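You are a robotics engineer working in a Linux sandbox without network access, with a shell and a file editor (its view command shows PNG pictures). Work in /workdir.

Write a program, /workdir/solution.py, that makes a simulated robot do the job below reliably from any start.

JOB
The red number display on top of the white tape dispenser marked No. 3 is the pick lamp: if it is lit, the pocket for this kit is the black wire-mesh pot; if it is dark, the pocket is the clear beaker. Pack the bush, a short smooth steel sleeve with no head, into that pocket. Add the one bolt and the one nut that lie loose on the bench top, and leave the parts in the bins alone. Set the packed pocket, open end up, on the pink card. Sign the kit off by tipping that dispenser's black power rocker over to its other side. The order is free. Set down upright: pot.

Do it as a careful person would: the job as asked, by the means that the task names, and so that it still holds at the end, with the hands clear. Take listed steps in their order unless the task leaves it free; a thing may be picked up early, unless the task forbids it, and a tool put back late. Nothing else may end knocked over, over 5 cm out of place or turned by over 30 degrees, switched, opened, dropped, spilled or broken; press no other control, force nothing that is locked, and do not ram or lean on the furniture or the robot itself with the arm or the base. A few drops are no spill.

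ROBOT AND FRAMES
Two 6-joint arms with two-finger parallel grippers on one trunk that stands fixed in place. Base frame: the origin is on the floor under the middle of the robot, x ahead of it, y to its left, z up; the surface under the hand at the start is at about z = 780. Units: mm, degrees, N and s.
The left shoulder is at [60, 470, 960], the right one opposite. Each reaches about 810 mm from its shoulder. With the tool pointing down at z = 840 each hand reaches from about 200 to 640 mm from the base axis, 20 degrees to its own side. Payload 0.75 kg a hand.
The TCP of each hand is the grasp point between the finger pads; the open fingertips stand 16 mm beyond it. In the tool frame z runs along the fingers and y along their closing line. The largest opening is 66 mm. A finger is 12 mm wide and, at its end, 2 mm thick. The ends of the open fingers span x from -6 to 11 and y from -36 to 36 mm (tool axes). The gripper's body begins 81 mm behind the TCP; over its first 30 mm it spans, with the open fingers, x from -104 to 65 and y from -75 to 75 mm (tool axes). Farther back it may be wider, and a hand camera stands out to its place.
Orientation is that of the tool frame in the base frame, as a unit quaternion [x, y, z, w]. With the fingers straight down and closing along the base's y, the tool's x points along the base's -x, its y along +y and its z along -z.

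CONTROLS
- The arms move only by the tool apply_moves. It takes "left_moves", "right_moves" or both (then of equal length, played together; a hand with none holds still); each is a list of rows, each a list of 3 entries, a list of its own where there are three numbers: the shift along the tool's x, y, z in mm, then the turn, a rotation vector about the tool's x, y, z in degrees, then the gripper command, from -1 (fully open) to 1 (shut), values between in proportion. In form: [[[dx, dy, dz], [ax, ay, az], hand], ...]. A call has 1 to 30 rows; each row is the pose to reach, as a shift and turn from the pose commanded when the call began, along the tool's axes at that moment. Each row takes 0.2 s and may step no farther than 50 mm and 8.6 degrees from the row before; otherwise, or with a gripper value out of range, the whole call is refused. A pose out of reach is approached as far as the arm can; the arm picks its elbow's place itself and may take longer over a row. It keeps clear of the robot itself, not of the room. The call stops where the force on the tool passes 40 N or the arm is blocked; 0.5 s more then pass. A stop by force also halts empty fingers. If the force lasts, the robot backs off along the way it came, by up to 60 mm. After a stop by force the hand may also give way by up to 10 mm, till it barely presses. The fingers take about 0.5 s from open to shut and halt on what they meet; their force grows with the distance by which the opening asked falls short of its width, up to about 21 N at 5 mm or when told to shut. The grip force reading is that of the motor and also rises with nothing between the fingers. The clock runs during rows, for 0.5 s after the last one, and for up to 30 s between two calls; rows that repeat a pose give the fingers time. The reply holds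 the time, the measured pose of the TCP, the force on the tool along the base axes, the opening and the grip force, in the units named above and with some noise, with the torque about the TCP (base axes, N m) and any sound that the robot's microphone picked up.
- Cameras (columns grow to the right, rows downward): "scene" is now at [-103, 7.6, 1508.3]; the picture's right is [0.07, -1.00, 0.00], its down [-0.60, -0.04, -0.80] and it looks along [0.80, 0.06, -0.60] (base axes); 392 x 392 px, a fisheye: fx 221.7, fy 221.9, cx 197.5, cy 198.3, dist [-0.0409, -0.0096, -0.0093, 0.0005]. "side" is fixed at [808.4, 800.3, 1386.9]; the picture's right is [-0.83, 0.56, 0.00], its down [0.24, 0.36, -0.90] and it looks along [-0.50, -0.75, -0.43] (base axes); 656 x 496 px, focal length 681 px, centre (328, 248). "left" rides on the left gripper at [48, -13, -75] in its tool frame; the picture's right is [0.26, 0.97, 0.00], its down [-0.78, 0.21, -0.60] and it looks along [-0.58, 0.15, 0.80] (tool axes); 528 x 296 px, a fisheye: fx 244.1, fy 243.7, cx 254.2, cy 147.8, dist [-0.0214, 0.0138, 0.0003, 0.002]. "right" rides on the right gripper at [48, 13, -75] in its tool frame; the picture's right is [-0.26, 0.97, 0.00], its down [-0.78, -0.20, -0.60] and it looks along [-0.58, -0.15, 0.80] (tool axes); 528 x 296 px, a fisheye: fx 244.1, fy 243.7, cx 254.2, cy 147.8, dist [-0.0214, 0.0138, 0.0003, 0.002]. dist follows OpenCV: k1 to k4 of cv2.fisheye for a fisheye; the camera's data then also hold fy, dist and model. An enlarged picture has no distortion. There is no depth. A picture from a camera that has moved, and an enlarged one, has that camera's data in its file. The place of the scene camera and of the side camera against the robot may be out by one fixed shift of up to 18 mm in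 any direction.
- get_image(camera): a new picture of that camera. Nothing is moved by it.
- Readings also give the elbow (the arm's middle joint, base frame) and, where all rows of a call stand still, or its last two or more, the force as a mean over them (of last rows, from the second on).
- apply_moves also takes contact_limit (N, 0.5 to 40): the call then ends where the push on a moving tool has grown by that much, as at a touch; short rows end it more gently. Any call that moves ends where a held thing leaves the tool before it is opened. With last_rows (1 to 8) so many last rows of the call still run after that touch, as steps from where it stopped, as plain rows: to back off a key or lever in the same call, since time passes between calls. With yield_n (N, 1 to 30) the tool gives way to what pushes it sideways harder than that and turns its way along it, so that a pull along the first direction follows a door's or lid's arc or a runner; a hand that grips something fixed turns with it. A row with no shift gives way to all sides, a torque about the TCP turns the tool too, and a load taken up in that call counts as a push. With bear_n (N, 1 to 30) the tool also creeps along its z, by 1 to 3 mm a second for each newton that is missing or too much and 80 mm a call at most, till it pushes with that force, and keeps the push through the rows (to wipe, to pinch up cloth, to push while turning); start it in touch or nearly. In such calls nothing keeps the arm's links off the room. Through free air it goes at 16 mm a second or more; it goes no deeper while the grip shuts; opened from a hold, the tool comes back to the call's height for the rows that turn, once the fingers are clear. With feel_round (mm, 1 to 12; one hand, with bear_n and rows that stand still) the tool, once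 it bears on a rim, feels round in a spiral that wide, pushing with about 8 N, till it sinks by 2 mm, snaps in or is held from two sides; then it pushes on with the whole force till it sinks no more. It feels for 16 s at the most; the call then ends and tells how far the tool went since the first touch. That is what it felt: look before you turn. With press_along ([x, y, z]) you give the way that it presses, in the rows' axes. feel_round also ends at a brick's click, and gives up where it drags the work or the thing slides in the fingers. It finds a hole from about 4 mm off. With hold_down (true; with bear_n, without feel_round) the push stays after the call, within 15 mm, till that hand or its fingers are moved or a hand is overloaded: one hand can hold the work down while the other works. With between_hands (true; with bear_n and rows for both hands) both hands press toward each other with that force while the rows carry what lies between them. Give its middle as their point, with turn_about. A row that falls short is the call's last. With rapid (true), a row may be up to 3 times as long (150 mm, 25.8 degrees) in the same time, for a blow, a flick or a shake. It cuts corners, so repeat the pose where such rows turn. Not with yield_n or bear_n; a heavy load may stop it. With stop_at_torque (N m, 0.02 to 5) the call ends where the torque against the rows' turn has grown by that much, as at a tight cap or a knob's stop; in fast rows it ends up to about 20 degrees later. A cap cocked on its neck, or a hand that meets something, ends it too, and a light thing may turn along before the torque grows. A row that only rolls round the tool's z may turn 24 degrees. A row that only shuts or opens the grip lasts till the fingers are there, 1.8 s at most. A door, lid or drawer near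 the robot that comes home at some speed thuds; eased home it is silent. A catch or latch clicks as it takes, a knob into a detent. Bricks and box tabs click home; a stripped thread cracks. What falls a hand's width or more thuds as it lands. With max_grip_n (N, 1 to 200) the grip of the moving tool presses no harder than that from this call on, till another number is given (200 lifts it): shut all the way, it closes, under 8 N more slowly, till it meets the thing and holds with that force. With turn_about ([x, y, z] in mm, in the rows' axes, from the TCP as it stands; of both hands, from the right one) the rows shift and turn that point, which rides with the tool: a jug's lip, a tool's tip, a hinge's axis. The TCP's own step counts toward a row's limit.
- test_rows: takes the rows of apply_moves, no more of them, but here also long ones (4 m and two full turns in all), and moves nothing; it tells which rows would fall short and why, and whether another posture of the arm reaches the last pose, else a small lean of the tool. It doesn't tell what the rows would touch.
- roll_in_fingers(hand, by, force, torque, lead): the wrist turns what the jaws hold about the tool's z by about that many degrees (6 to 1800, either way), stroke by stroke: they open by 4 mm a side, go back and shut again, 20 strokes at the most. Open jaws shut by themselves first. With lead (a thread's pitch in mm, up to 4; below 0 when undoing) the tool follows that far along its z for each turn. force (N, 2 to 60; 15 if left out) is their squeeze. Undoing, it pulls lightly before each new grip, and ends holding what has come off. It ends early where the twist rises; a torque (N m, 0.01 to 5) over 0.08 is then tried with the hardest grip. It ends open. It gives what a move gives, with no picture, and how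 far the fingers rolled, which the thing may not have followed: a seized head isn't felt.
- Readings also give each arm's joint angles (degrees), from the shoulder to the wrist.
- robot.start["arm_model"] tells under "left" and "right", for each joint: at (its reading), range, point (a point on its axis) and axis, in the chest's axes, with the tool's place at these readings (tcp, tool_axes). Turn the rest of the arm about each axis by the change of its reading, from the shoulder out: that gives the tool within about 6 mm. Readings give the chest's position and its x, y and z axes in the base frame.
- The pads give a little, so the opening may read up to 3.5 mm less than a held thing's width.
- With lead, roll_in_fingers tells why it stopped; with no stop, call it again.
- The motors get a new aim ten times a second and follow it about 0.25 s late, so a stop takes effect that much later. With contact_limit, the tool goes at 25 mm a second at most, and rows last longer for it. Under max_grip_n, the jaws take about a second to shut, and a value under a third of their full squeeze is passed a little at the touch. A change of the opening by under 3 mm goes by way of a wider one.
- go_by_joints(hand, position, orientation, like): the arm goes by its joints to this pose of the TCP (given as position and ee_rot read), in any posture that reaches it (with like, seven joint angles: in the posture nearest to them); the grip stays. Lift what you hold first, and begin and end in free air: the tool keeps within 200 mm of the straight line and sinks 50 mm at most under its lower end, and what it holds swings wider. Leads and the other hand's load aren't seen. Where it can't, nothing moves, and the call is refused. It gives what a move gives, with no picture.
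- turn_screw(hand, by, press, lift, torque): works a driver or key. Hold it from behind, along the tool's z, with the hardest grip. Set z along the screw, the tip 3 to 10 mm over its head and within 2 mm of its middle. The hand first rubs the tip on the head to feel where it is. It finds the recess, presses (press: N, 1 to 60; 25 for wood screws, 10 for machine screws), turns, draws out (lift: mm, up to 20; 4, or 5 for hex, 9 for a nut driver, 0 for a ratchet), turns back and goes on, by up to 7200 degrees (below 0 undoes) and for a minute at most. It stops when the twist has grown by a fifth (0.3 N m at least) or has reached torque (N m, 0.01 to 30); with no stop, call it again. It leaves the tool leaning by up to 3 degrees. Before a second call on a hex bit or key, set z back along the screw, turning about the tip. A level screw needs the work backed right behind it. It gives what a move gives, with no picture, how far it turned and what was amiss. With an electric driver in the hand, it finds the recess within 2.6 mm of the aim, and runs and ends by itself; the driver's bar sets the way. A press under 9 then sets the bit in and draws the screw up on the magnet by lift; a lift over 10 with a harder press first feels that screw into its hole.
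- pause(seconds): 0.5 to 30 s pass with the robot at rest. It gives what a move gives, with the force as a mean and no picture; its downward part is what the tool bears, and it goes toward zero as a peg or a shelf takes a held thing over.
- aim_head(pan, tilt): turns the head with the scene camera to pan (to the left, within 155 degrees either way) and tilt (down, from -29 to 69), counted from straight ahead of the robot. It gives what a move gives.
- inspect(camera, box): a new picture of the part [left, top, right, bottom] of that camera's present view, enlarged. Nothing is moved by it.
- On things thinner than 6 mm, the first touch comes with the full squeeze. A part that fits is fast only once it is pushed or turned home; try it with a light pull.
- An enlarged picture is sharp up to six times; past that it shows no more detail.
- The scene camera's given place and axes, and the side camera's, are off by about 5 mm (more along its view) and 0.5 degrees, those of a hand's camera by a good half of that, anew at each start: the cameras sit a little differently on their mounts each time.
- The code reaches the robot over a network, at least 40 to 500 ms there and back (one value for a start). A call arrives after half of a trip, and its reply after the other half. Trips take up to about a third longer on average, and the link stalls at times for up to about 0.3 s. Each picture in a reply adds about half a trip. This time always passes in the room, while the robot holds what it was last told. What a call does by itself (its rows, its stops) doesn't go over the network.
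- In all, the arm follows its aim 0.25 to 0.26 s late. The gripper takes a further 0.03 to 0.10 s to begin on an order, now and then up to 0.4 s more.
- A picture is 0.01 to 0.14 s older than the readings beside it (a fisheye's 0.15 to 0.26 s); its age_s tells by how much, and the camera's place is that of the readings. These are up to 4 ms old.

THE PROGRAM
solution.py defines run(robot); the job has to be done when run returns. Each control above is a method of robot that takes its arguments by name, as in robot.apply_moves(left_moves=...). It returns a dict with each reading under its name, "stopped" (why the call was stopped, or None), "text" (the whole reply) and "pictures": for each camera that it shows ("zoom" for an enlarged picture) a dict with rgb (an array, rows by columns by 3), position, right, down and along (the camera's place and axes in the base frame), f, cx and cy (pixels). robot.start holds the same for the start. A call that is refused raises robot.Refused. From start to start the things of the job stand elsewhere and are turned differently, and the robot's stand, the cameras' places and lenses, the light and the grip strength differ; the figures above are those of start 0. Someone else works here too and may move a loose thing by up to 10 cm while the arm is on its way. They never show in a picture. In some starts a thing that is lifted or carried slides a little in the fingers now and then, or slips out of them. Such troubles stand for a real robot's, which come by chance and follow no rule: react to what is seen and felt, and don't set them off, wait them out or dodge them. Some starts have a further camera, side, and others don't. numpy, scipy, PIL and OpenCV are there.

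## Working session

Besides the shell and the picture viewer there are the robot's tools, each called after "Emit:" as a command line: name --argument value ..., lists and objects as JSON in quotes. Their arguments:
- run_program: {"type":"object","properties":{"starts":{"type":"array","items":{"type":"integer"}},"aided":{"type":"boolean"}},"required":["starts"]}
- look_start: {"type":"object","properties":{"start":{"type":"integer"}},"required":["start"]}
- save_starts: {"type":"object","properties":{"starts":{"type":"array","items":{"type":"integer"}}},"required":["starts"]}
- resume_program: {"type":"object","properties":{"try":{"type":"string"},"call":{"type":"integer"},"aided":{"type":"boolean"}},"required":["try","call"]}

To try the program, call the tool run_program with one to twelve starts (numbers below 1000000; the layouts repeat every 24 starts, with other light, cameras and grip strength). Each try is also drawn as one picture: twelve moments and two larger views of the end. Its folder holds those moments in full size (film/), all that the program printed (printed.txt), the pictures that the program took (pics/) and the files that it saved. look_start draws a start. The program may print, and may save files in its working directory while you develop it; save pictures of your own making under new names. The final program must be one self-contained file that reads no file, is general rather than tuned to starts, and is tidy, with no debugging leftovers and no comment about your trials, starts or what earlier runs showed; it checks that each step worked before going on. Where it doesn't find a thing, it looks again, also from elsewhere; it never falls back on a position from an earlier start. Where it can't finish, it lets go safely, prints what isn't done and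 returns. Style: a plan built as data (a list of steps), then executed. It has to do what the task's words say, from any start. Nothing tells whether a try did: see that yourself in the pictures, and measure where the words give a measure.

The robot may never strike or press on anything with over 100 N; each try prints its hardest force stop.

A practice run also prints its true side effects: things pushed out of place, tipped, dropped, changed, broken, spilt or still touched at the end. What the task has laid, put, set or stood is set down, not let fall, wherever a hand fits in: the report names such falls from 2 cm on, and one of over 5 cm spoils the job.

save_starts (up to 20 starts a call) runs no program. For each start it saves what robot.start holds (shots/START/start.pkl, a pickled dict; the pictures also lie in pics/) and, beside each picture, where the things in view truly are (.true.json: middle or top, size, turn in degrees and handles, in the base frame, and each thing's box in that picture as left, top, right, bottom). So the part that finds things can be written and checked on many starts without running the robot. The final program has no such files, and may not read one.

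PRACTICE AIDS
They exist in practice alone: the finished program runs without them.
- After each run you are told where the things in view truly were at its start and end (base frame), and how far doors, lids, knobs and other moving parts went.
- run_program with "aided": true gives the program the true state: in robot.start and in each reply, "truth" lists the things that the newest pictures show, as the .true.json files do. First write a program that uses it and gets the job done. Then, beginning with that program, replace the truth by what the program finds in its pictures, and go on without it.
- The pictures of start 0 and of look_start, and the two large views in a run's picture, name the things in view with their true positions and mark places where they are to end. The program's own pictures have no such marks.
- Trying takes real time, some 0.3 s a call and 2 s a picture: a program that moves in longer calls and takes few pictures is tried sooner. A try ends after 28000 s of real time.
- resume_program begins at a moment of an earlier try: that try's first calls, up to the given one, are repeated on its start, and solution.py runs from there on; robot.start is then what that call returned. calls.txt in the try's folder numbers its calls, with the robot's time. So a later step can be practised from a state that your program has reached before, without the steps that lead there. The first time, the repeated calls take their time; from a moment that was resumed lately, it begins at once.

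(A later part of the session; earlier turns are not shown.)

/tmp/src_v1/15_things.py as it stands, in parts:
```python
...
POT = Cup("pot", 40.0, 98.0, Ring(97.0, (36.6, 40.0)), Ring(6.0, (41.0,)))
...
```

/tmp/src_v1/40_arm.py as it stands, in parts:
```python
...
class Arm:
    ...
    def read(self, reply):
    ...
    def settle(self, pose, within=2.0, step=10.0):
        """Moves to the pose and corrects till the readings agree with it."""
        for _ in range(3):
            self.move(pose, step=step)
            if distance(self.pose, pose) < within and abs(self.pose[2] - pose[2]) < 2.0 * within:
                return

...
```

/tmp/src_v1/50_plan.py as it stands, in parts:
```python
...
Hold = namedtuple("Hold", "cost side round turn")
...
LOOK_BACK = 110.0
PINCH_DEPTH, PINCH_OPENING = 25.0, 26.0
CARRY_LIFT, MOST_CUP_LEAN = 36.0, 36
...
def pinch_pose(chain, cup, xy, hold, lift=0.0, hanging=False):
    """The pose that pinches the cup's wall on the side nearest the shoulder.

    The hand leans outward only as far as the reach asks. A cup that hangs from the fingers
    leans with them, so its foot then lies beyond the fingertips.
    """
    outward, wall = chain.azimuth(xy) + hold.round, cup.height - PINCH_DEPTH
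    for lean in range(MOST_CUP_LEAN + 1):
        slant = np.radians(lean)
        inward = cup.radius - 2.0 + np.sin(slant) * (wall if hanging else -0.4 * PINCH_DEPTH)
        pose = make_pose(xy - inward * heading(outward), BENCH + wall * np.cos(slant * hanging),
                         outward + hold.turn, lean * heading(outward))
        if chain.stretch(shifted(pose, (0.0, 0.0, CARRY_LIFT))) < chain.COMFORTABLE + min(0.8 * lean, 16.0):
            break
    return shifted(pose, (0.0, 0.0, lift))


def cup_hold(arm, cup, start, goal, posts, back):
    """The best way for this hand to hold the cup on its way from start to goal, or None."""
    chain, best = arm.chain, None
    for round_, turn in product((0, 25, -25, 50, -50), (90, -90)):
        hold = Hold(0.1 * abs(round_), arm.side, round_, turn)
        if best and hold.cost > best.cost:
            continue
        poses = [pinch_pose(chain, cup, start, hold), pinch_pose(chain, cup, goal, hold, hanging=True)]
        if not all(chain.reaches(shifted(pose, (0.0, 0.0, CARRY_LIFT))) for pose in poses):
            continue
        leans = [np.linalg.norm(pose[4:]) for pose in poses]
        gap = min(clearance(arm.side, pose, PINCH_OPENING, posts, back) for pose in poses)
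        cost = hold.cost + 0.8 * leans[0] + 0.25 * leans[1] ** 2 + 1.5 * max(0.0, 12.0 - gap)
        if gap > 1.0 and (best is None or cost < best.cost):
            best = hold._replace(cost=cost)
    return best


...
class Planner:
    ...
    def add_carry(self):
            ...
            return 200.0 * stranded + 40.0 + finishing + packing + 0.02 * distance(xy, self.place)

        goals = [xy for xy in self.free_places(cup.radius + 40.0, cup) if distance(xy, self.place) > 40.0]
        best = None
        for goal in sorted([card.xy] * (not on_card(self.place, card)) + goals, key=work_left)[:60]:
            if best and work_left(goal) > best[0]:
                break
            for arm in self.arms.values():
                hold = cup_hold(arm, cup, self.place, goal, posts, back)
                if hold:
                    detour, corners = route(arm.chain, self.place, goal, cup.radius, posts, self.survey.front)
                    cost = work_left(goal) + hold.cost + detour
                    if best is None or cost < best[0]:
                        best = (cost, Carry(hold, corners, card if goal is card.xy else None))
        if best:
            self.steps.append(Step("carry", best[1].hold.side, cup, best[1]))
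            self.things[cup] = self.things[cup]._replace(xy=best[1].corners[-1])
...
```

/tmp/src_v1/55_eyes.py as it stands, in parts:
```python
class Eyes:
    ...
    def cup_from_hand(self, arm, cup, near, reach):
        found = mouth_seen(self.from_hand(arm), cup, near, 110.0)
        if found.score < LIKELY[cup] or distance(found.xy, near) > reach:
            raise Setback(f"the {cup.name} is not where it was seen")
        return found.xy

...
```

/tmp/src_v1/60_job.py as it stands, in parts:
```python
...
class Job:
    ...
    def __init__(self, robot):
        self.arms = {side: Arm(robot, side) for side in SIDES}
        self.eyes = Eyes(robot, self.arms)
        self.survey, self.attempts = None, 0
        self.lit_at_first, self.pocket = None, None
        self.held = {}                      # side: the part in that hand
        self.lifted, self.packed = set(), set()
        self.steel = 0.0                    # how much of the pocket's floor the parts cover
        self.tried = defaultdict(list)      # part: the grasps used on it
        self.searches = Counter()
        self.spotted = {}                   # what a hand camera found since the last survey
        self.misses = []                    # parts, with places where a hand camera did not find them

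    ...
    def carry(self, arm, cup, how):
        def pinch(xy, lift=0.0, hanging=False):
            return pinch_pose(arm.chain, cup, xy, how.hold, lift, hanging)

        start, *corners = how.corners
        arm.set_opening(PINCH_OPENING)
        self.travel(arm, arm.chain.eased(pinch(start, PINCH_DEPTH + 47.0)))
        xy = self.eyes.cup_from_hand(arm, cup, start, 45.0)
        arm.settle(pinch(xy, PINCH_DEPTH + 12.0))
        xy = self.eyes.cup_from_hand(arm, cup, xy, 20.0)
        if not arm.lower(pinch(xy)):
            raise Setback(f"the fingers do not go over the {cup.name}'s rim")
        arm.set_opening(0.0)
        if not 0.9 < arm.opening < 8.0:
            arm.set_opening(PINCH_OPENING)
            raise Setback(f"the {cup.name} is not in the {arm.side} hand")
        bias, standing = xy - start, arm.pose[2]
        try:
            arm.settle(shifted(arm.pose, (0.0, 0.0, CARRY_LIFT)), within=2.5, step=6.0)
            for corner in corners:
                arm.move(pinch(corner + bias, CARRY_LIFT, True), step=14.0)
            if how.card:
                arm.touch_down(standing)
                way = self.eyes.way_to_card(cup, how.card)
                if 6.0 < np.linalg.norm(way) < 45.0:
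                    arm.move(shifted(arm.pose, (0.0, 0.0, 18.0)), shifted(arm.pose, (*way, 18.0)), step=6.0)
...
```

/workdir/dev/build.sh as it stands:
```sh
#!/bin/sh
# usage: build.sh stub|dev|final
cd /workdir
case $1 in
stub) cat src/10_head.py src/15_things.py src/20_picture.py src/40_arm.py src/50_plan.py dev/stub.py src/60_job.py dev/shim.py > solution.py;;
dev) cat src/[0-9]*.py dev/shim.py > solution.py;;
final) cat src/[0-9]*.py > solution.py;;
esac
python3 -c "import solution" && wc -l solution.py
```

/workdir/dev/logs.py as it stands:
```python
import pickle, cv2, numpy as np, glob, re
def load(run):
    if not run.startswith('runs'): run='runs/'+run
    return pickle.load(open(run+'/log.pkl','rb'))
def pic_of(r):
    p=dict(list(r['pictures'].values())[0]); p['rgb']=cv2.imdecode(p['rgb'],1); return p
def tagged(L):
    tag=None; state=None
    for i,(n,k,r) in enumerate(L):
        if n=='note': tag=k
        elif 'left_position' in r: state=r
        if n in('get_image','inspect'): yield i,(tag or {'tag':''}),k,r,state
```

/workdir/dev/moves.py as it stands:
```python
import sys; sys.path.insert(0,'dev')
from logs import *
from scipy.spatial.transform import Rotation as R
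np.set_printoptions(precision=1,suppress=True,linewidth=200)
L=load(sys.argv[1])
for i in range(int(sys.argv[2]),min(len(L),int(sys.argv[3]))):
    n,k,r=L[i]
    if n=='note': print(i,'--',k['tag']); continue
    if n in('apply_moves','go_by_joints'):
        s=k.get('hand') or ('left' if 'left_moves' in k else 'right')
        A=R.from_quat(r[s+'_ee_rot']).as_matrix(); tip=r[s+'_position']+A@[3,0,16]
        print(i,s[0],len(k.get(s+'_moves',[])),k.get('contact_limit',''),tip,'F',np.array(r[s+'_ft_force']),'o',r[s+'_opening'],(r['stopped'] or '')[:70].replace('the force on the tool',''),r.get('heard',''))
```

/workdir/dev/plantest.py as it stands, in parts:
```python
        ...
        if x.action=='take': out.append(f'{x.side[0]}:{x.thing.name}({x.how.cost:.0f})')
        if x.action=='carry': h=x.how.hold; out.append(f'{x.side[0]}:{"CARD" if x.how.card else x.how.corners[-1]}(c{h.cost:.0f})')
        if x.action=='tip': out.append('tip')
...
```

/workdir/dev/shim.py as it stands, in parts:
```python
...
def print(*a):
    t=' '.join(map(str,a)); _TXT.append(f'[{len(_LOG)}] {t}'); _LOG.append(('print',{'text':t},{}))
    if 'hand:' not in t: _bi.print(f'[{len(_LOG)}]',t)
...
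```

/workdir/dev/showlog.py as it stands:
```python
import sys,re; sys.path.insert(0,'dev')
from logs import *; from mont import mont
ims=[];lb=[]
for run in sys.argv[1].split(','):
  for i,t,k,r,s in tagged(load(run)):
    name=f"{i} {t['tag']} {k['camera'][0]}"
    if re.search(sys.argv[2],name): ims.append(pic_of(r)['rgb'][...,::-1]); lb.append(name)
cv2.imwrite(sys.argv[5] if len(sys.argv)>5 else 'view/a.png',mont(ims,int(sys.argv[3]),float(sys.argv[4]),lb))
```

```bash
cd /workdir && sed -n '/carry the pot/,/tip the rocker/p' runs/030_start91/trace.txt | grep -v mouth_seen | cut -c1-170; python3 dev/moves.py 030_start91 208 300 | grep -v survey | cut -c1-100; python3 dev/showlog.py 030_start91 '^2[0-9][0-9] (cup_from|way|stands)' 4 0.6
```

```text
[209] left hand: carry the pot
   [216] cup_from_hand [466.0, -116.6]
   [221] cup_from_hand [468.4, -116.6]
[223] setback: the fingers do not go over the pot's rim
   [236] survey [238.0, 649.0, [669.0, 332.0], True, {'card': [[372.0, 78.0], 144.0, 0.99], 'pot': [[483.0, -104.0], 0.0, 0.41], 'beaker': [[447.0, -406.0], 0.0, 0.4]}]
[237] left hand: carry the pot
   [243] cup_from_hand [467.8, -120.0]
   [249] cup_from_hand [467.0, -120.0]
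[251] setback: the fingers do not go over the pot's rim
   [264] survey [238.0, 645.0, [665.0, 328.0], True, {'card': [[372.0, 74.0], 144.0, 1.0], 'pot': [[484.0, -108.0], 0.0, 0.4], 'beaker': [[448.0, -411.0], 0.0, 0.4]}]
[265] right hand: carry the pot
   [272] cup_from_hand [475.2, -112.0]
   [277] cup_from_hand [477.6, -108.8]
   [291] foot_seen [[379.0, 90.0], 0.0, 0.09]
   [292] way_to_card [-11.0, -16.0]
   [305] stands_near [[350.0, 57.0], [[360.0, 66.0], 148.0, 0.53]]
[306] left hand: tip the rocker
210 r 23  [ 297.7 -470.8 1137.9] F [ 1.9  1.7 -9. ] o 0.0  
211 l 3  [ 302.9  470.1 1133.6] F [5.3 0.6 7.4] o 26.1  
212 l 29  [461.6 -77.5 927.1] F [-11.   16.3  -0.3] o 26.1  
213 -- cup_from_hand
217 l 7  [448.8 -90.1 893. ] F [-4.8  6.7  2.2] o 26.1  
218 -- cup_from_hand
222 l 6  [450.2 -92.4 892.9] F [-12.1  17.5   7.7] o 25.8  
224 l 5  [451.2 -91.7 933.6] F [ 13.4 -20.6  -1.2] o 26.1  
225 l 29  [ 299.7  469.7 1135.6] F [ 1.8 -0.8 -7.4] o 26.1  
238 l 3  [ 298.9  470.4 1138.1] F [ 2.8 -0.6 -1.6] o 26.1  
239 l 29  [460.4 -78.3 926.5] F [-10.5  15.7   0.4] o 26.1  
240 -- cup_from_hand
244 l 7  [452.1 -93.7 893.7] F [-14.7  20.6  -1.8] o 26.1  
245 l 3  [451.  -94.3 892.5] F [ 12.2 -14.4   8.8] o 25.4  
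246 -- cup_from_hand
250 l 6  [451.2 -94.6 892.5] F [ 10.3 -13.5  12.1] o 25.8  
252 l 5  [450.1 -95.4 938. ] F [ 14.8 -21.8  -1.3] o 26.1  
253 l 29  [ 300.8  471.4 1135.5] F [ 1.1 -1.2 -7.5] o 26.1  
266 r 3  [ 295.1 -472.1 1143.7] F [ 1.6 -2.  -0.2] o 25.7  
267 r 30  [ 456.8 -132.5  923. ] F [-17.8 -15.9  -3.3] o 25.7  
268 r 2  [ 456.9 -132.3  923.1] F [-15.9 -15.2  -4.1] o 25.7  
269 -- cup_from_hand
273 r 6  [ 446.4 -136.7  888.8] F [3.2 3.  6.1] o 25.7  
274 -- cup_from_hand
278 r 6  [ 448.6 -133.6  878.9] F [-14.9 -15.   -0.1] o 25.7  
279 r 6  [ 450.  -133.4  867.6] F [4.2 2.9 5.9] o 25.7  
280 r 6  [ 449.8 -135.6  853.2] F [-0.1 -0.2  5.8] o 25.7  
281 r 3  [ 449.7 -135.3  852.8] F [4.9 3.3 8.1] o 2.6  
282 r 8  [ 448.7 -133.9  890.6] F [ -0.6   0.9 -11.1] o 2.6  
283 r 10  [395.1 -50.2 885.9] F [-12.  -15.5  -2.5] o 2.6  
284 r 9  [340.4  28.6 886. ] F [ -9.3 -19.8  -2.7] o 2.6  
285 r 8  [342.6  32.1 868.2] F [1.5 2.4 4.9] o 2.6  
286 r 8  [343.7  34.1 849. ] F [ 7.4 12.9 13.8] o 2.6  
287 r 8  [343.7  34.1 848.9] F [ 4.7  5.4 10.7] o 2.6  
288 r 3  [343.4  34.3 848.9] F [-0.7 -2.3 -1.6] o 2.6  
289 -- way_to_card
293 r 9  [332.9  15.  861.1] F [13.1 24.9 -3.5] o 2.6  
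294 r 8  [334.9  17.9 854.8] F [ 6.1 10.1  1. ] o 2.6  
295 r 8  [336.6  20.7 846.5] F [ 2.4  3.9 13.5] o 2.6  
296 r 8  [336.4  20.6 846.5] F [-1.9 -3.8 10.4] o 2.6  
297 r 3  [336.1  20.5 846.3] F [-0.7 -1.  -2.1] o 2.6  
298 r 3  [335.7  20.3 846.3] F [-1.2 -2.6 -2.8] o 26.2  
299 r 6  [334.4  19.9 881.1] F [-0.7  0.  -9.7] o 26.2  
```

View /workdir/view/a.png

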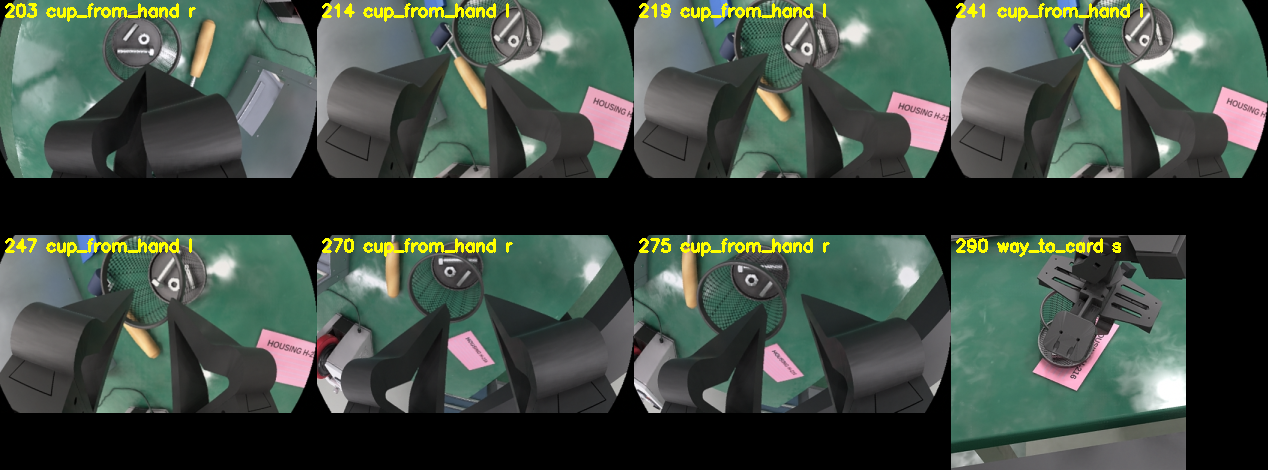

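```bash
cd /workdir && cat > dev/t32.py <<'E'
import sys; sys.path.insert(0,'dev')
from logs import *
from scipy.spatial.transform import Rotation as R
for run in sys.argv[1].split(','):
    for i,t,k,r,s in tagged(load(run)):
        if t['tag'] in('way_to_card','stands_near'):
            T={x['name']:x for x in r.get('truth',[])}
            lean={a:round(float(np.degrees(np.arccos(-R.from_quat(s[a+'_ee_rot']).as_matrix()[2,2])))) for a in('left','right')}
            print(run,i,t['tag'],lean,{n:(T[n]['centre'],T[n].get('foot_top_z')) for n in('pen pot','index card') if n in T})
E
python3 dev/t32.py 030_start91,030_start81; sed -n '/carry the pot/,/tip the rocker/p' runs/030_start81/trace.txt | grep -v mouth_seen | cut -c1-150;  python3 dev/moves.py 030_start81 200 226 | cut -c1-80
```

```text
030_start91 290 way_to_card {'left': 1, 'right': 12} {'pen pot': ([359.0, 80.0, 840.0], [777.0, 903.0]), 'index card': ([363.0, 77.0, 781.0], [780.0, 782.0])}
030_start91 304 stands_near {'left': 1, 'right': 0} {'pen pot': ([339.0, 59.0, 831.0], [782.0, 880.0]), 'index card': ([351.0, 67.0, 781.0], [780.0, 782.0])}
030_start81 208 way_to_card {'left': 1, 'right': 12} {'pen pot': ([440.0, 30.0, 839.0], [780.0, 897.0]), 'index card': ([452.0, 26.0, 781.0], [780.0, 782.0])}
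030_start81 222 stands_near {'left': 1, 'right': 0} {'pen pot': ([430.0, 18.0, 831.0], [782.0, 880.0]), 'index card': ([434.0, 15.0, 781.0], [780.0, 782.0])}
[183] right hand: carry the pot
   [190] cup_from_hand [451.8, -152.4]
   [195] cup_from_hand [452.6, -153.2]
   [209] foot_seen [[451.0, 33.0], 0.0, 0.12]
   [210] way_to_card [3.0, -11.0]
   [223] stands_near [[438.0, 14.0], [[438.0, 10.0], 120.0, 0.48]]
[224] left hand: tip the rocker
200 r 8  [ 423.4 -176.5  891.6] F [  0.   -0.1 -10.6] o 2.0  
201 r 9  [422.  -91.9 886.1] F [-12.8 -14.4  -2.8] o 2.0  
202 r 8  [412.3 -11.  884.4] F [-11.5 -16.2  -1.5] o 2.0  
203 r 8  [414.8  -7.6 865. ] F [3.8 3.6 3.9] o 2.0  
204 r 8  [415.9  -6.1 853.9] F [3.8 4.5 8.7] o 2.0  
205 r 8  [415.8  -6.1 853.9] F [2.3 3.1 6.6] o 2.0  
206 r 3  [415.1  -7.3 854.4] F [ -9.6 -13.1  -3.4] o 2.0  
207 -- way_to_card
211 r 7  [416.1 -18.2 867.6] F [16.5 22.  -3.3] o 2.0  
212 r 8  [417.4 -16.6 859.3] F [ 7.1 10.8  0.7] o 2.0  
213 r 8  [420.3 -13.2 853.2] F [ 4.5  8.  12. ] o 2.0  
214 r 8  [420.2 -13.3 853.1] F [1.9 3.7 7.6] o 2.2  
215 r 3  [420.  -14.1 853.1] F [-2.8 -3.6 -3.2] o 2.2  
216 r 3  [420.3 -13.7 852.8] F [ 1.9  2.2 -0.6] o 26.3  
217 r 6  [421.3 -14.4 891.1] F [ 0.  -0.3 -9. ] o 26.3  
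218 r 4  [420.6 -15.3 923.8] F [14.5 17.  -2. ] o 26.3  
219 r 30  [ 301.2 -468.1 1133.6] F [ 0.7  0.4 -7.9] o 26.3  
220 r 4  [ 300.9 -468.6 1134.5] F [ 1.2  0.8 -7.2] o 26.3  
221 -- stands_near
225 l 3  [ 299.9  470.1 1132.5] F [ 0.3  0.5 -0.4] o 0.2  
```

```bash
cd /workdir && python3 - <<'E'
def sub(f,a,b):
    s=open(f).read(); assert s.count(a)==1,(f,a,s.count(a)); open(f,'w').write(s.replace(a,b))
f='src/50_plan.py'
sub(f,'PINCH_DEPTH, PINCH_OPENING = 25.0, 26.0','PINCH_DEPTH, PINCH_OPENING = 25.0, 36.0')
sub(f,'-0.4 * PINCH_DEPTH','-0.25 * PINCH_DEPTH')
sub(f,'''def cup_hold(arm, cup, start, goal, posts, back):
    """The best way for this hand to hold the cup on its way from start to goal, or None."""''','''def cup_hold(arm, cup, start, goal, posts, back, tried=()):
    """The best way for this hand to hold the cup from start to goal, or None; failed ways count against."""''')
sub(f,'''        hold = Hold(0.1 * abs(round_), arm.side, round_, turn)
''','''        repeats = sum(1 + (other.round == round_) for other in tried if other.side == arm.side)
        hold = Hold(0.1 * abs(round_) + 10.0 * repeats, arm.side, round_, turn)
''')
sub(f,'hold.cost + 0.8 * leans[0] + 0.25 * leans[1] ** 2 +','hold.cost + 0.05 * leans[0] ** 2 + 0.6 * leans[1] ** 2 +')
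sub(f,'hold = cup_hold(arm, cup, self.place, goal, posts, back)','hold = cup_hold(arm, cup, self.place, goal, posts, back, self.tried[cup])')
f='src/60_job.py'
sub(f,'''        arm.settle(pinch(xy, PINCH_DEPTH + 12.0))
        xy = self.eyes.cup_from_hand(arm, cup, xy, 20.0)
''','''        arm.settle(pinch(xy, PINCH_DEPTH + 16.0))
        xy = self.eyes.cup_from_hand(arm, cup, xy, 20.0)
        self.tried[cup].append(how.hold)
''')
sub(f,'''        bias, standing = xy - start, arm.pose[2]
''','''        self.tried[cup].clear()
        bias, standing = xy - start, arm.pose[2]
''')
sub(f,'# part: the grasps used on it','# thing: the ways in which it has been tackled')
sub('dev/plantest.py',"(c{h.cost:.0f})')","(c{h.cost:.0f} L{np.linalg.norm(pinch_pose(arms[x.side].chain,POT,x.how.corners[0],h)[4:]):.0f}>{np.linalg.norm(pinch_pose(arms[x.side].chain,POT,x.how.corners[-1],h,0,True)[4:]):.0f})')")
E
(python3 dev/plantest.py move 5 > /tmp/b.txt; python3 dev/plantest.py move 6 >> /tmp/b.txt) & python3 dev/plantest.py plain 0 > /tmp/a.txt; python3 dev/plantest.py move 7 >> /tmp/a.txt; wait; cat /tmp/a.txt /tmp/b.txt | cut -c1-170
```

```text
0 1.2s  [ 537. -233.] r:bush(1) r:nut(3) r:bolt(1) r:CARD(c0 L0>0) tip 
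1 2.0s  [488.  14.] l:[363.  -3.](c10 L14>0) r:bolt(4) r:bush(7) r:nut(12) l:CARD(c0 L0>0) tip 
2 0.7s  [ 477. -219.] r:nut(1) r:bolt(1) r:bush(5) r:CARD(c22 L0>6) tip 
3 1.0s  [496. -71.] r:[313. -25.](c2 L7>0) r:nut(1) r:bolt(1) r:bush(2) l:CARD(c0 L0>0) tip 
4 0.5s  [ 499. -322.] r:bush(1) r:nut(2) r:bolt(3) r:CARD(c0 L0>0) tip 
5 4.7s  [500.  14.] r:[ 488. -225.](c20 L20>0) r:bolt(1) r:bush(2) r:nut(4) r:CARD(c2 L0>2) tip 
6 0.7s  [498.  60.] l:CARD(c4 L9>0) l:bolt(12) l:nut(11) l:bush(17) tip 
7 1.1s  [485. -12.] r:[313. -38.](c10 L14>0) r:nut(0) l:bolt(2) r:bush(3) l:CARD(c0 L1>0) tip 
8 2.0s  [479.  11.] r:[ 438. -100.](c14 L17>0) r:bush(2) r:bolt(10) r:nut(16) l:CARD(c39 L28>0) tip 
9 1.2s  [ 477. -156.] r:nut(1) r:bush(2) r:bolt(2) r:[363.  25.](c5 L0>3) l:CARD(c29 L0>7) tip 
10 0.6s  [323. -40.] r:nut(1) r:bush(2) r:bolt(29) l:CARD(c0 L3>0) tip 
11 0.5s  [468. -69.] r:nut(2) r:bolt(2) r:bush(2) l:CARD(c34 L26>0) tip 
12 0.6s  [466. -94.] r:bolt(0) r:nut(1) r:bush(1) r:CARD(c22 L0>6) tip 
13 1.6s  [ 423. -201.] r:bolt(1) r:bush(2) r:nut(4) r:CARD(c38 L0>8) tip 
14 0.8s  [441.  32.] l:CARD(c1 L4>0) l:bush(1) l:bolt(1) l:nut(15) tip 
15 2.1s  [468.  10.] l:[313.   0.](c7 L12>0) r:nut(1) r:bush(2) r:bolt(2) l:CARD(c0 L0>0) tip 
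16 1.2s  [ 353. -205.] r:bush(3) r:nut(4) r:bolt(8) r:[313.  25.](c0 L0>0) l:CARD(c0 L0>0) tip 
17 0.4s  [ 416. -196.] r:bolt(1) r:bush(2) r:nut(4) r:CARD(c0 L0>0) tip 
18 0.8s  [473.  35.] l:CARD(c4 L9>0) l:nut(1) l:bolt(6) l:bush(14) tip 
19 2.2s  [489. -98.] r:bolt(1) r:bush(2) r:nut(4) r:[313.  25.](c0 L1>0) l:CARD(c0 L0>0) tip 
20 0.7s  [454.  36.] l:CARD(c2 L6>0) l:bolt(2) l:bush(11) l:nut(15) tip 
21 0.6s  [ 481. -102.] r:bolt(1) r:nut(1) r:bush(5) r:CARD(c22 L0>6) tip 
22 0.7s  [ 494. -219.] r:bolt(0) r:nut(0) r:bush(6) r:CARD(c2 L0>2) tip 
23 0.6s  [ 421. -144.] r:nut(1) r:bush(3) r:bolt(10) r:CARD(c22 L0>6) tip 
8 4.0s pot [549. -63.] r:[ 449. -112.](c13 L16>0) r:bush(2) r:bolt(10) r:nut(16) l:CARD(c54 L33>0) tip 
2 0.8s card [ 489. -217.] r:nut(1) r:bolt(1) r:bush(5) r:CARD(c135 L0>15) tip 
```

```bash
cd /workdir && dev/build.sh dev
```

```text
1470 solution.py
```

Emit:
run_program --starts '[91,81,80,83]' --aided true

```text
start 91: the program ran to its end; ended at 475 s after 241 calls; force stops 0; side effects: none; picture: runs/031_start91/film.png
truly, at the start (base frame, mm): steel spacer middle [348.0, -180.0, 785.0], turned -55.0 degrees; pen pot middle [471.0, -98.0, 829.0], turned -87.0 degrees; bolt middle [335.0, -104.0, 789.0], turned -149.0 degrees; nut middle [369.0, -390.0, 784.0], turned 65.0 degrees; index card middle [363.0, 77.0, 781.0], turned 146.0 degrees; third dispenser power switch middle [648.0, 329.0, 939.0], turned to 7.0 degrees (shut -7.0, open 7.0); third dispenser mode switch middle [648.0, 192.0, 939.0], turned to -7.0 degrees (shut -7.0, open 7.0)
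truly, at the end (base frame, mm): steel spacer middle [371.0, 57.0, 791.0], turned -90.0 degrees; pen pot middle [363.0, 72.0, 831.0], turned -63.0 degrees; bolt middle [355.0, 68.0, 795.0], turned -101.0 degrees; nut middle [363.0, 69.0, 801.0], turned 126.0 degrees; index card middle [363.0, 77.0, 781.0], turned 146.0 degrees; third dispenser power switch middle [648.0, 329.0, 939.0], turned to -7.0 degrees (shut -7.0, open 7.0); lab beaker middle [443.0, -400.0, 827.0], turned -90.0 degrees; third dispenser feed key middle [648.0, 304.0, 936.0], slid to -0.0 (shut 0.0, open 2.0); third dispenser tab length key middle [648.0, 285.0, 936.0], slid to -0.0 (shut 0.0, open 2.0)
truly, parts that move: third dispenser power switch turns from -7 (shut) to 7 (open) degrees: 7 at the start, -7 to 7 on the way, -7 at the end; third dispenser mode switch turns from -7 (shut) to 7 (open) degrees: -7 at the start, -7 to -7 on the way, -7 at the end; third dispenser feed key slides from 0 (shut) to 2 (open) mm: -0 at the start, -0 to -0 on the way, -0 at the end; third dispenser tab length key slides from 0 (shut) to 2 (open) mm: -0 at the start, -0 to -0 on the way, -0 at the end; pressure roller wheel turns from 0 (shut) to 360 (open) degrees: 1.3 at the start, 1.3 to 1.3 on the way, 1.3 at the end; third dispenser reel hub turns from 0 (shut) to 360 (open) degrees: 0 at the start, 0 to 0 on the way, -0 at the end; third dispenser long length key slides from 0 (shut) to 2 (open) mm: -0 at the start, -0 to -0 on the way, -0 at the end; third dispenser short length key slides from 0 (shut) to 2 (open) mm: -0 at the start, -0 to -0 on the way, -0 at the end
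[229] setback: the nut does not show in the pot
[362] the kit is packed and signed off

start 81: the program ran to its end; ended at 391 s after 217 calls; force stops 0; side effects: none; picture: runs/031_start81/film.png
truly, at the start (base frame, mm): steel spacer middle [445.0, -339.0, 785.0], turned -54.0 degrees; pen pot middle [459.0, -156.0, 829.0], turned -67.0 degrees; bolt middle [340.0, -134.0, 789.0], turned -50.0 degrees; nut middle [356.0, -340.0, 784.0], turned -1.0 degrees; index card middle [452.0, 26.0, 781.0], turned 124.0 degrees; third dispenser power switch middle [698.0, 279.0, 939.0], turned to 7.0 degrees (shut -7.0, open 7.0)
truly, at the end (base frame, mm): steel spacer middle [447.0, 22.0, 791.0], turned 60.0 degrees; pen pot middle [453.0, 26.0, 831.0], turned -34.0 degrees; bolt middle [440.0, 36.0, 794.0], turned -140.0 degrees; nut middle [461.0, 3.0, 790.0], turned 66.0 degrees; index card middle [452.0, 26.0, 781.0], turned 124.0 degrees; third dispenser power switch middle [698.0, 279.0, 939.0], turned to -7.0 degrees (shut -7.0, open 7.0); lab beaker middle [493.0, -439.0, 827.0], turned -90.0 degrees
truly, parts that move: third dispenser power switch turns from -7 (shut) to 7 (open) degrees: 7 at the start, -7 to 7 on the way, -7 at the end; pressure roller wheel turns from 0 (shut) to 360 (open) degrees: 1.3 at the start, 1.3 to 1.3 on the way, 1.3 at the end; third dispenser mode switch turns from -7 (shut) to 7 (open) degrees: -7 at the start, -7 to -7 on the way, -7 at the end; third dispenser reel hub turns from 0 (shut) to 360 (open) degrees: 0 at the start, 0 to 0 on the way, -0 at the end; third dispenser long length key slides from 0 (shut) to 2 (open) mm: -0 at the start, -0 to -0 on the way, -0 at the end;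 third dispenser short length key slides from 0 (shut) to 2 (open) mm: -0 at the start, -0 to -0 on the way, -0 at the end; third dispenser tab length key slides from 0 (shut) to 2 (open) mm: -0 at the start, -0 to -0 on the way, -0 at the end; third dispenser feed key slides from 0 (shut) to 2 (open) mm: -0 at the start, -0 to -0 on the way, -0 at the end
[38] setback: the nut is not where it was seen
[335] the kit is packed and signed off

start 80: the program ran to its end; ended at 546 s after 248 calls; force stops 0; side effects: none; picture: runs/031_start80/film.png
truly, at the start (base frame, mm): steel spacer middle [372.0, -213.0, 785.0], turned 90.0 degrees; pen pot middle [461.0, 11.0, 829.0], turned 84.0 degrees; bolt middle [351.0, -21.0, 789.0], turned -118.0 degrees; nut middle [543.0, -120.0, 784.0], turned 37.0 degrees; index card middle [362.0, 167.0, 781.0], turned 76.0 degrees; third dispenser power switch middle [698.0, 229.0, 939.0], turned to 7.0 degrees (shut -7.0, open 7.0); lab beaker middle [456.0, -328.0, 827.0], turned -90.0 degrees
truly, at the end (base frame, mm): steel spacer middle [393.0, 169.0, 791.0], turned 91.0 degrees; pen pot middle [366.0, 168.0, 831.0], turned 120.0 degrees; bolt middle [366.0, 162.0, 792.0], turned -123.0 degrees; nut middle [382.0, 145.0, 790.0], turned 106.0 degrees; index card middle [362.0, 167.0, 781.0], turned 76.0 degrees; third dispenser power switch middle [698.0, 229.0, 939.0], turned to -7.0 degrees (shut -7.0, open 7.0); lab beaker middle [456.0, -328.0, 827.0], turned -90.0 degrees
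truly, parts that move: third dispenser power switch turns from -7 (shut) to 7 (open) degrees: 7 at the start, -7 to 7 on the way, -7 at the end; third dispenser mode switch turns from -7 (shut) to 7 (open) degrees: -7 at the start, -7 to -7 on the way, -7 at the end; third dispenser long length key slides from 0 (shut) to 2 (open) mm: -0 at the start, -0 to -0 on the way, -0 at the end; third dispenser short length key slides from 0 (shut) to 2 (open) mm: -0 at the start, -0 to -0 on the way, -0 at the end; third dispenser reel hub turns from 0 (shut) to 360 (open) degrees: 0 at the start, 0 to 0 on the way, -0 at the end; third dispenser tab length key slides from 0 (shut) to 2 (open) mm: -0 at the start, -0 to -0 on the way, -0 at the end; pressure roller wheel turns from 0 (shut) to 360 (open) degrees: 1.3 at the start, 1.3 to 1.3 on the way, 1.3 at the end; third dispenser feed key slides from 0 (shut) to 2 (open) mm: -0 at the start, -0 to -0 on the way, -0 at the end
[35] setback: the pot is not where it was seen
[270] setback: the right arm was stopped: stopped in row 7 (right hand): the held thing left the tool; the commanded pose is now the measured one
[377] the kit is packed and signed off

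start 83: the program ran to its end; ended at 395 s after 199 calls; force stops 0; side effects: none; picture: runs/031_start83/film.png
truly, at the start (base frame, mm): steel spacer middle [353.0, -275.0, 785.0], turned -38.0 degrees; pen pot middle [450.0, -69.0, 829.0], turned -67.0 degrees; bolt middle [413.0, -224.0, 789.0], turned 99.0 degrees; nut middle [520.0, -206.0, 784.0], turned 133.0 degrees; index card middle [402.0, 104.0, 781.0], turned 130.0 degrees; third dispenser power switch middle [698.0, 229.0, 939.0], turned to 7.0 degrees (shut -7.0, open 7.0)
truly, at the end (base frame, mm): steel spacer middle [406.0, 97.0, 791.0], turned 17.0 degrees; pen pot middle [406.0, 101.0, 831.0], turned -62.0 degrees; bolt middle [394.0, 112.0, 794.0], turned 55.0 degrees; nut middle [418.0, 120.0, 790.0], turned -127.0 degrees; index card middle [402.0, 104.0, 781.0], turned 130.0 degrees; third dispenser power switch middle [698.0, 229.0, 939.0], turned to -7.0 degrees (shut -7.0, open 7.0); lab beaker middle [493.0, -375.0, 827.0], turned -90.0 degrees
truly, parts that move: third dispenser power switch turns from -7 (shut) to 7 (open) degrees: 7 at the start, -7 to 7 on the way, -7 at the end; pressure roller wheel turns from 0 (shut) to 360 (open) degrees: 1.3 at the start, 1.3 to 1.3 on the way, 1.3 at the end; third dispenser mode switch turns from -7 (shut) to 7 (open) degrees: -7 at the start, -7 to -7 on the way, -7 at the end; third dispenser reel hub turns from 0 (shut) to 360 (open) degrees: 0 at the start, 0 to 0 on the way, -0 at the end; third dispenser roller knob turns from -70 (shut) to 70 (open) degrees: 70 at the start, 70 to 70 on the way, 70 at the end; third dispenser long length key slides from 0 (shut) to 2 (open) mm: -0 at the start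, -0 to -0 on the way, -0 at the end; third dispenser short length key slides from 0 (shut) to 2 (open) mm: -0 at the start, -0 to -0 on the way, -0 at the end; third dispenser tab length key slides from 0 (shut) to 2 (open) mm: -0 at the start, -0 to -0 on the way, -0 at the end
[47] setback: the nut is not in the right hand
[311] the kit is packed and signed off
```

```bash
cd /workdir && dev/build.sh final && python3 dev/lint.py | head -2 | cut -c1-120; grep -c -E 'shim|_look_over|pickle|open\(' solution.py; cp solution.py dev/final_v2.py; md5sum solution.py
```

```text
1428 solution.py
long [] trail []
[(75, 'FAINT = 8.0         # grey levels per pixel at which an edge counts half'), (262, '# Each part as convex solids: 
0
2ab5122624f441f83f66619b020f52fa  solution.py
```

Emit:
run_program --starts '[95,96,97,98,99,100]'

```text
start 95: the program ran to its end; ended at 327 s after 176 calls; force stops 0; side effects: none; picture: runs/032_start95/film.png
truly, at the start (base frame, mm): steel spacer middle [338.0, -278.0, 785.0], turned 117.0 degrees; pen pot middle [403.0, -144.0, 829.0], turned 86.0 degrees; bolt middle [407.0, -23.0, 789.0], turned -94.0 degrees; nut middle [286.0, -230.0, 784.0], turned -56.0 degrees; index card middle [348.0, 40.0, 781.0], turned -89.0 degrees; third dispenser power switch middle [648.0, 279.0, 939.0], turned to 7.0 degrees (shut -7.0, open 7.0); lab beaker middle [443.0, -346.0, 827.0], turned -90.0 degrees; third dispenser mode switch middle [648.0, 142.0, 939.0], turned to -7.0 degrees (shut -7.0, open 7.0)
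truly, at the end (base frame, mm): steel spacer middle [330.0, 39.0, 791.0], turned -121.0 degrees; pen pot middle [344.0, 48.0, 831.0], turned 108.0 degrees; bolt middle [351.0, 48.0, 793.0], turned -115.0 degrees; nut middle [342.0, 75.0, 790.0], turned 61.0 degrees; index card middle [348.0, 42.0, 781.0], turned -92.0 degrees; third dispenser power switch middle [648.0, 279.0, 939.0], turned to -7.0 degrees (shut -7.0, open 7.0); lab beaker middle [443.0, -346.0, 827.0], turned -90.0 degrees
truly, parts that move: third dispenser power switch turns from -7 (shut) to 7 (open) degrees: 7 at the start, -7 to 7 on the way, -7 at the end; third dispenser mode switch turns from -7 (shut) to 7 (open) degrees: -7 at the start, -7 to -7 on the way, -7 at the end; pressure roller wheel turns from 0 (shut) to 360 (open) degrees: 1.3 at the start, 1.3 to 1.3 on the way, 1.3 at the end; third dispenser reel hub turns from 0 (shut) to 360 (open) degrees: 0 at the start, 0 to 0 on the way, -0 at the end; third dispenser long length key slides from 0 (shut) to 2 (open) mm: -0 at the start, -0 to -0 on the way, -0 at the end; third dispenser short length key slides from 0 (shut) to 2 (open) mm: -0 at the start, -0 to -0 on the way, -0 at the end; third dispenser tab length key slides from 0 (shut) to 2 (open) mm: -0 at the start, -0 to -0 on the way, -0 at the end; third dispenser feed key slides from 0 (shut) to 2 (open) mm: -0 at the start, -0 to -0 on the way, -0 at the end
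right hand: calibrate the camera
left hand: calibrate the camera
right hand: take the nut
right hand: pack the nut
right hand: check the nut
right hand: take the bush
right hand: pack the bush
right hand: check the bush
right hand: take the bolt
right hand: pack the bolt
right hand: check the bolt
right hand: carry the pot
left hand: tip the rocker
the kit is packed and signed off

start 96: the program ran to its end; ended at 318 s after 166 calls; force stops 0; side effects: none; picture: runs/032_start96/film.png
truly, at the start (base frame, mm): steel spacer middle [409.0, -343.0, 785.0], turned -24.0 degrees; pen pot middle [519.0, -233.0, 829.0], turned -28.0 degrees; bolt middle [330.0, -247.0, 789.0], turned 177.0 degrees; nut middle [343.0, -285.0, 784.0], turned 41.0 degrees; index card middle [402.0, -73.0, 781.0], turned -80.0 degrees; third dispenser power switch middle [698.0, 279.0, 939.0], turned to 7.0 degrees (shut -7.0, open 7.0)
truly, at the end (base frame, mm): steel spacer middle [412.0, -95.0, 791.0], turned 16.0 degrees; pen pot middle [403.0, -70.0, 831.0], turned -8.0 degrees; bolt middle [402.0, -59.0, 795.0], turned 164.0 degrees; nut middle [406.0, -44.0, 790.0], turned 163.0 degrees; index card middle [402.0, -73.0, 781.0], turned -80.0 degrees; third dispenser power switch middle [698.0, 279.0, 939.0], turned to -7.0 degrees (shut -7.0, open 7.0); lab beaker middle [493.0, -469.0, 827.0], turned -90.0 degrees
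truly, parts that move: third dispenser power switch turns from -7 (shut) to 7 (open) degrees: 7 at the start, -7 to 7 on the way, -7 at the end; pressure roller wheel turns from 0 (shut) to 360 (open) degrees: 1.3 at the start, 1.3 to 1.3 on the way, 1.3 at the end; third dispenser mode switch turns from -7 (shut) to 7 (open) degrees: -7 at the start, -7 to -7 on the way, -7 at the end; third dispenser reel hub turns from 0 (shut) to 360 (open) degrees: 0 at the start, 0 to 0 on the way, -0 at the end; third dispenser long length key slides from 0 (shut) to 2 (open) mm: -0 at the start, -0 to -0 on the way, -0 at the end; third dispenser short length key slides from 0 (shut) to 2 (open) mm: -0 at the start, -0 to -0 on the way, -0 at the end; third dispenser feed key slides from 0 (shut) to 2 (open) mm: -0 at the start, -0 to -0 on the way, -0 at the end; third dispenser roller knob turns from -70 (shut) to 70 (open) degrees: 70 at the start, 70 to 70 on the way, 70 at the end
right hand: calibrate the camera
left hand: calibrate the camera
right hand: take the bush
right hand: pack the bush
right hand: check the bush
right hand: take the nut
right hand: pack the nut
right hand: check the nut
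right hand: take the bolt
right hand: pack the bolt
right hand: check the bolt
right hand: carry the pot
left hand: tip the rocker
the kit is packed and signed off

start 97: the program ran to its end; ended at 456 s after 213 calls; force stops 0; side effects: none; picture: runs/032_start97/film.png
truly, at the start (base frame, mm): steel spacer middle [418.0, -187.0, 785.0], turned 88.0 degrees; pen pot middle [470.0, 14.0, 829.0], turned 67.0 degrees; bolt middle [422.0, -82.0, 789.0], turned -89.0 degrees; nut middle [531.0, -115.0, 784.0], turned 105.0 degrees; index card middle [342.0, 181.0, 781.0], turned -68.0 degrees; third dispenser power switch middle [698.0, 229.0, 939.0], turned to 7.0 degrees (shut -7.0, open 7.0); lab beaker middle [493.0, -228.0, 827.0], turned -90.0 degrees
truly, at the end (base frame, mm): steel spacer middle [343.0, 184.0, 791.0], turned 74.0 degrees; pen pot middle [342.0, 178.0, 831.0], turned 89.0 degrees; bolt middle [354.0, 167.0, 793.0], turned -121.0 degrees; nut middle [317.0, 188.0, 790.0], turned 21.0 degrees; index card middle [342.0, 181.0, 781.0], turned -68.0 degrees; third dispenser power switch middle [698.0, 229.0, 939.0], turned to -7.0 degrees (shut -7.0, open 7.0)
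truly, parts that move: third dispenser power switch turns from -7 (shut) to 7 (open) degrees: 7 at the start, -7 to 7 on the way, -7 at the end; third dispenser mode switch turns from -7 (shut) to 7 (open) degrees: -7 at the start, -7 to -7 on the way, -7 at the end; third dispenser long length key slides from 0 (shut) to 2 (open) mm: -0 at the start, -0 to -0 on the way, -0 at the end; third dispenser short length key slides from 0 (shut) to 2 (open) mm: -0 at the start, -0 to -0 on the way, -0 at the end; third dispenser reel hub turns from 0 (shut) to 360 (open) degrees: 0 at the start, 0 to 0 on the way, 0 at the end; third dispenser tab length key slides from 0 (shut) to 2 (open) mm: -0 at the start, -0 to -0 on the way, -0 at the end; pressure roller wheel turns from 0 (shut) to 360 (open) degrees: 1.3 at the start, 1.3 to 1.3 on the way, 1.3 at the end; third dispenser feed key slides from 0 (shut) to 2 (open) mm: -0 at the start, -0 to -0 on the way, -0 at the end
right hand: calibrate the camera
left hand: calibrate the camera
right hand: carry the pot
right hand: take the bolt
right hand: pack the bolt
right hand: check the bolt
right hand: take the nut
right hand: pack the nut
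right hand: check the nut
right hand: take the bush
right hand: pack the bush
right hand: check the bush
left hand: carry the pot
left hand: tip the rocker
the kit is packed and signed off

start 98: the program ran to its end; ended at 278 s after 168 calls; force stops 0; side effects: none; picture: runs/032_start98/film.png
truly, at the start (base frame, mm): steel spacer middle [396.0, -438.0, 785.0], turned -20.0 degrees; pen pot middle [459.0, -219.0, 829.0], turned -10.0 degrees; bolt middle [339.0, -264.0, 789.0], turned -107.0 degrees; nut middle [373.0, -353.0, 784.0], turned -23.0 degrees; index card middle [441.0, -29.0, 781.0], turned 96.0 degrees; third dispenser power switch middle [648.0, 229.0, 939.0], turned to 7.0 degrees (shut -7.0, open 7.0)
truly, at the end (base frame, mm): steel spacer middle [444.0, -45.0, 791.0], turned 48.0 degrees; pen pot middle [444.0, -26.0, 831.0], turned 6.0 degrees; bolt middle [444.0, -23.0, 799.0], turned -130.0 degrees; nut middle [455.0, -8.0, 790.0], turned 19.0 degrees; index card middle [443.0, -27.0, 781.0], turned 96.0 degrees; third dispenser power switch middle [648.0, 229.0, 939.0], turned to -7.0 degrees (shut -7.0, open 7.0); lab beaker middle [443.0, -500.0, 827.0], turned -90.0 degrees
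truly, parts that move: third dispenser power switch turns from -7 (shut) to 7 (open) degrees: 7 at the start, -7 to 7 on the way, -7 at the end; pressure roller wheel turns from 0 (shut) to 360 (open) degrees: 1.3 at the start, 1.3 to 1.3 on the way, 1.3 at the end; third dispenser mode switch turns from -7 (shut) to 7 (open) degrees: -7 at the start, -7 to -7 on the way, -7 at the end; third dispenser reel hub turns from 0 (shut) to 360 (open) degrees: 0 at the start, 0 to 0 on the way, -0 at the end; third dispenser long length key slides from 0 (shut) to 2 (open) mm: -0 at the start, -0 to -0 on the way, -0 at the end; third dispenser short length key slides from 0 (shut) to 2 (open) mm: -0 at the start, -0 to -0 on the way, -0 at the end; third dispenser roller knob turns from -70 (shut) to 70 (open) degrees: 70 at the start, 70 to 70 on the way, 70 at the end; third dispenser feed key slides from 0 (shut) to 2 (open) mm: -0 at the start, -0 to -0 on the way, -0 at the end
right hand: calibrate the camera
left hand: calibrate the camera
right hand: take the nut
right hand: pack the nut
right hand: check the nut
right hand: take the bolt
right hand: pack the bolt
right hand: check the bolt
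right hand: take the bush
right hand: pack the bush
right hand: check the bush
right hand: carry the pot
left hand: tip the rocker
the kit is packed and signed off

start 99: the program ran to its end; ended at 369 s after 206 calls; force stops 0; side effects: none; picture: runs/032_start99/film.png
truly, at the start (base frame, mm): steel spacer middle [341.0, -287.0, 785.0], turned -40.0 degrees; pen pot middle [478.0, -71.0, 829.0], turned -95.0 degrees; bolt middle [384.0, -206.0, 789.0], turned 71.0 degrees; nut middle [454.0, -223.0, 784.0], turned 11.0 degrees; index card middle [413.0, 81.0, 781.0], turned -30.0 degrees; third dispenser power switch middle [648.0, 279.0, 939.0], turned to 7.0 degrees (shut -7.0, open 7.0); third dispenser mode switch middle [648.0, 142.0, 939.0], turned to -7.0 degrees (shut -7.0, open 7.0)
truly, at the end (base frame, mm): steel spacer middle [406.0, 67.0, 791.0], turned 118.0 degrees; pen pot middle [411.0, 79.0, 831.0], turned -56.0 degrees; bolt middle [420.0, 82.0, 791.0], turned 122.0 degrees; nut middle [437.0, 81.0, 790.0], turned 58.0 degrees; index card middle [413.0, 81.0, 781.0], turned -30.0 degrees; third dispenser power switch middle [648.0, 279.0, 939.0], turned to -7.0 degrees (shut -7.0, open 7.0); lab beaker middle [443.0, -435.0, 827.0], turned -90.0 degrees
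truly, parts that move: third dispenser power switch turns from -7 (shut) to 7 (open) degrees: 7 at the start, -7 to 7 on the way, -7 at the end; third dispenser mode switch turns from -7 (shut) to 7 (open) degrees: -7 at the start, -7 to -7 on the way, -7 at the end; pressure roller wheel turns from 0 (shut) to 360 (open) degrees: 1.3 at the start, 1.3 to 1.3 on the way, 1.3 at the end; third dispenser reel hub turns from 0 (shut) to 360 (open) degrees: 0 at the start, 0 to 0 on the way, -0 at the end; third dispenser long length key slides from 0 (shut) to 2 (open) mm: -0 at the start, -0 to -0 on the way, -0 at the end; third dispenser short length key slides from 0 (shut) to 2 (open) mm: -0 at the start, -0 to -0 on the way, -0 at the end; third dispenser tab length key slides from 0 (shut) to 2 (open) mm: -0 at the start, -0 to -0 on the way, -0 at the end; third dispenser feed key slides from 0 (shut) to 2 (open) mm: -0 at the start, -0 to -0 on the way, -0 at the end
right hand: calibrate the camera
left hand: calibrate the camera
right hand: carry the pot
right hand: take the nut
right hand: pack the nut
right hand: check the nut
right hand: take the bolt
right hand: pack the bolt
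right hand: check the bolt
right hand: take the bush
right hand: pack the bush
right hand: check the bush
left hand: carry the pot
left hand: tip the rocker
the kit is packed and signed off

start 100: the program ran to its end; ended at 362 s after 190 calls; force stops 0; side effects: none; picture: runs/032_start100/film.png
truly, at the start (base frame, mm): steel spacer middle [260.0, -170.0, 785.0], turned -102.0 degrees; pen pot middle [481.0, -322.0, 829.0], turned 80.0 degrees; bolt middle [292.0, -268.0, 789.0], turned -46.0 degrees; nut middle [495.0, -205.0, 784.0], turned -87.0 degrees; index card middle [341.0, -4.0, 781.0], turned 35.0 degrees; third dispenser power switch middle [648.0, 279.0, 939.0], turned to 7.0 degrees (shut -7.0, open 7.0)
truly, at the end (base frame, mm): steel spacer middle [354.0, -3.0, 791.0], turned -86.0 degrees; pen pot middle [339.0, 0.0, 831.0], turned 122.0 degrees; bolt middle [330.0, 0.0, 795.0], turned 74.0 degrees; nut middle [316.0, 13.0, 790.0], turned -160.0 degrees; index card middle [341.0, -4.0, 781.0], turned 35.0 degrees; third dispenser power switch middle [648.0, 279.0, 939.0], turned to -7.0 degrees (shut -7.0, open 7.0); lab beaker middle [443.0, -450.0, 827.0], turned -90.0 degrees
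truly, parts that move: third dispenser power switch turns from -7 (shut) to 7 (open) degrees: 7 at the start, -7 to 7 on the way, -7 at the end; pressure roller wheel turns from 0 (shut) to 360 (open) degrees: 1.3 at the start, 1.3 to 1.3 on the way, 1.3 at the end; third dispenser mode switch turns from -7 (shut) to 7 (open) degrees: -7 at the start, -7 to -7 on the way, -7 at the end; third dispenser reel hub turns from 0 (shut) to 360 (open) degrees: 0 at the start, 0 to 0 on the way, -0 at the end; third dispenser roller knob turns from -70 (shut) to 70 (open) degrees: 70 at the start, 70 to 70 on the way, 70 at the end; third dispenser feed key slides from 0 (shut) to 2 (open) mm: -0 at the start, -0 to -0 on the way, -0 at the end; third dispenser tab length key slides from 0 (shut) to 2 (open) mm: -0 at the start, -0 to -0 on the way, -0 at the end; third dispenser short length key slides from 0 (shut) to 2 (open) mm: -0 at the start, -0 to -0 on the way, -0 at the end
right hand: calibrate the camera
left hand: calibrate the camera
right hand: take the bush
setback: the bush is not where it was seen
right hand: take the bush
right hand: pack the bush
right hand: check the bush
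right hand: take the nut
right hand: pack the nut
right hand: check the nut
right hand: take the bolt
right hand: pack the bolt
right hand: check the bolt
right hand: carry the pot
left hand: tip the rocker
the kit is packed and signed off
```

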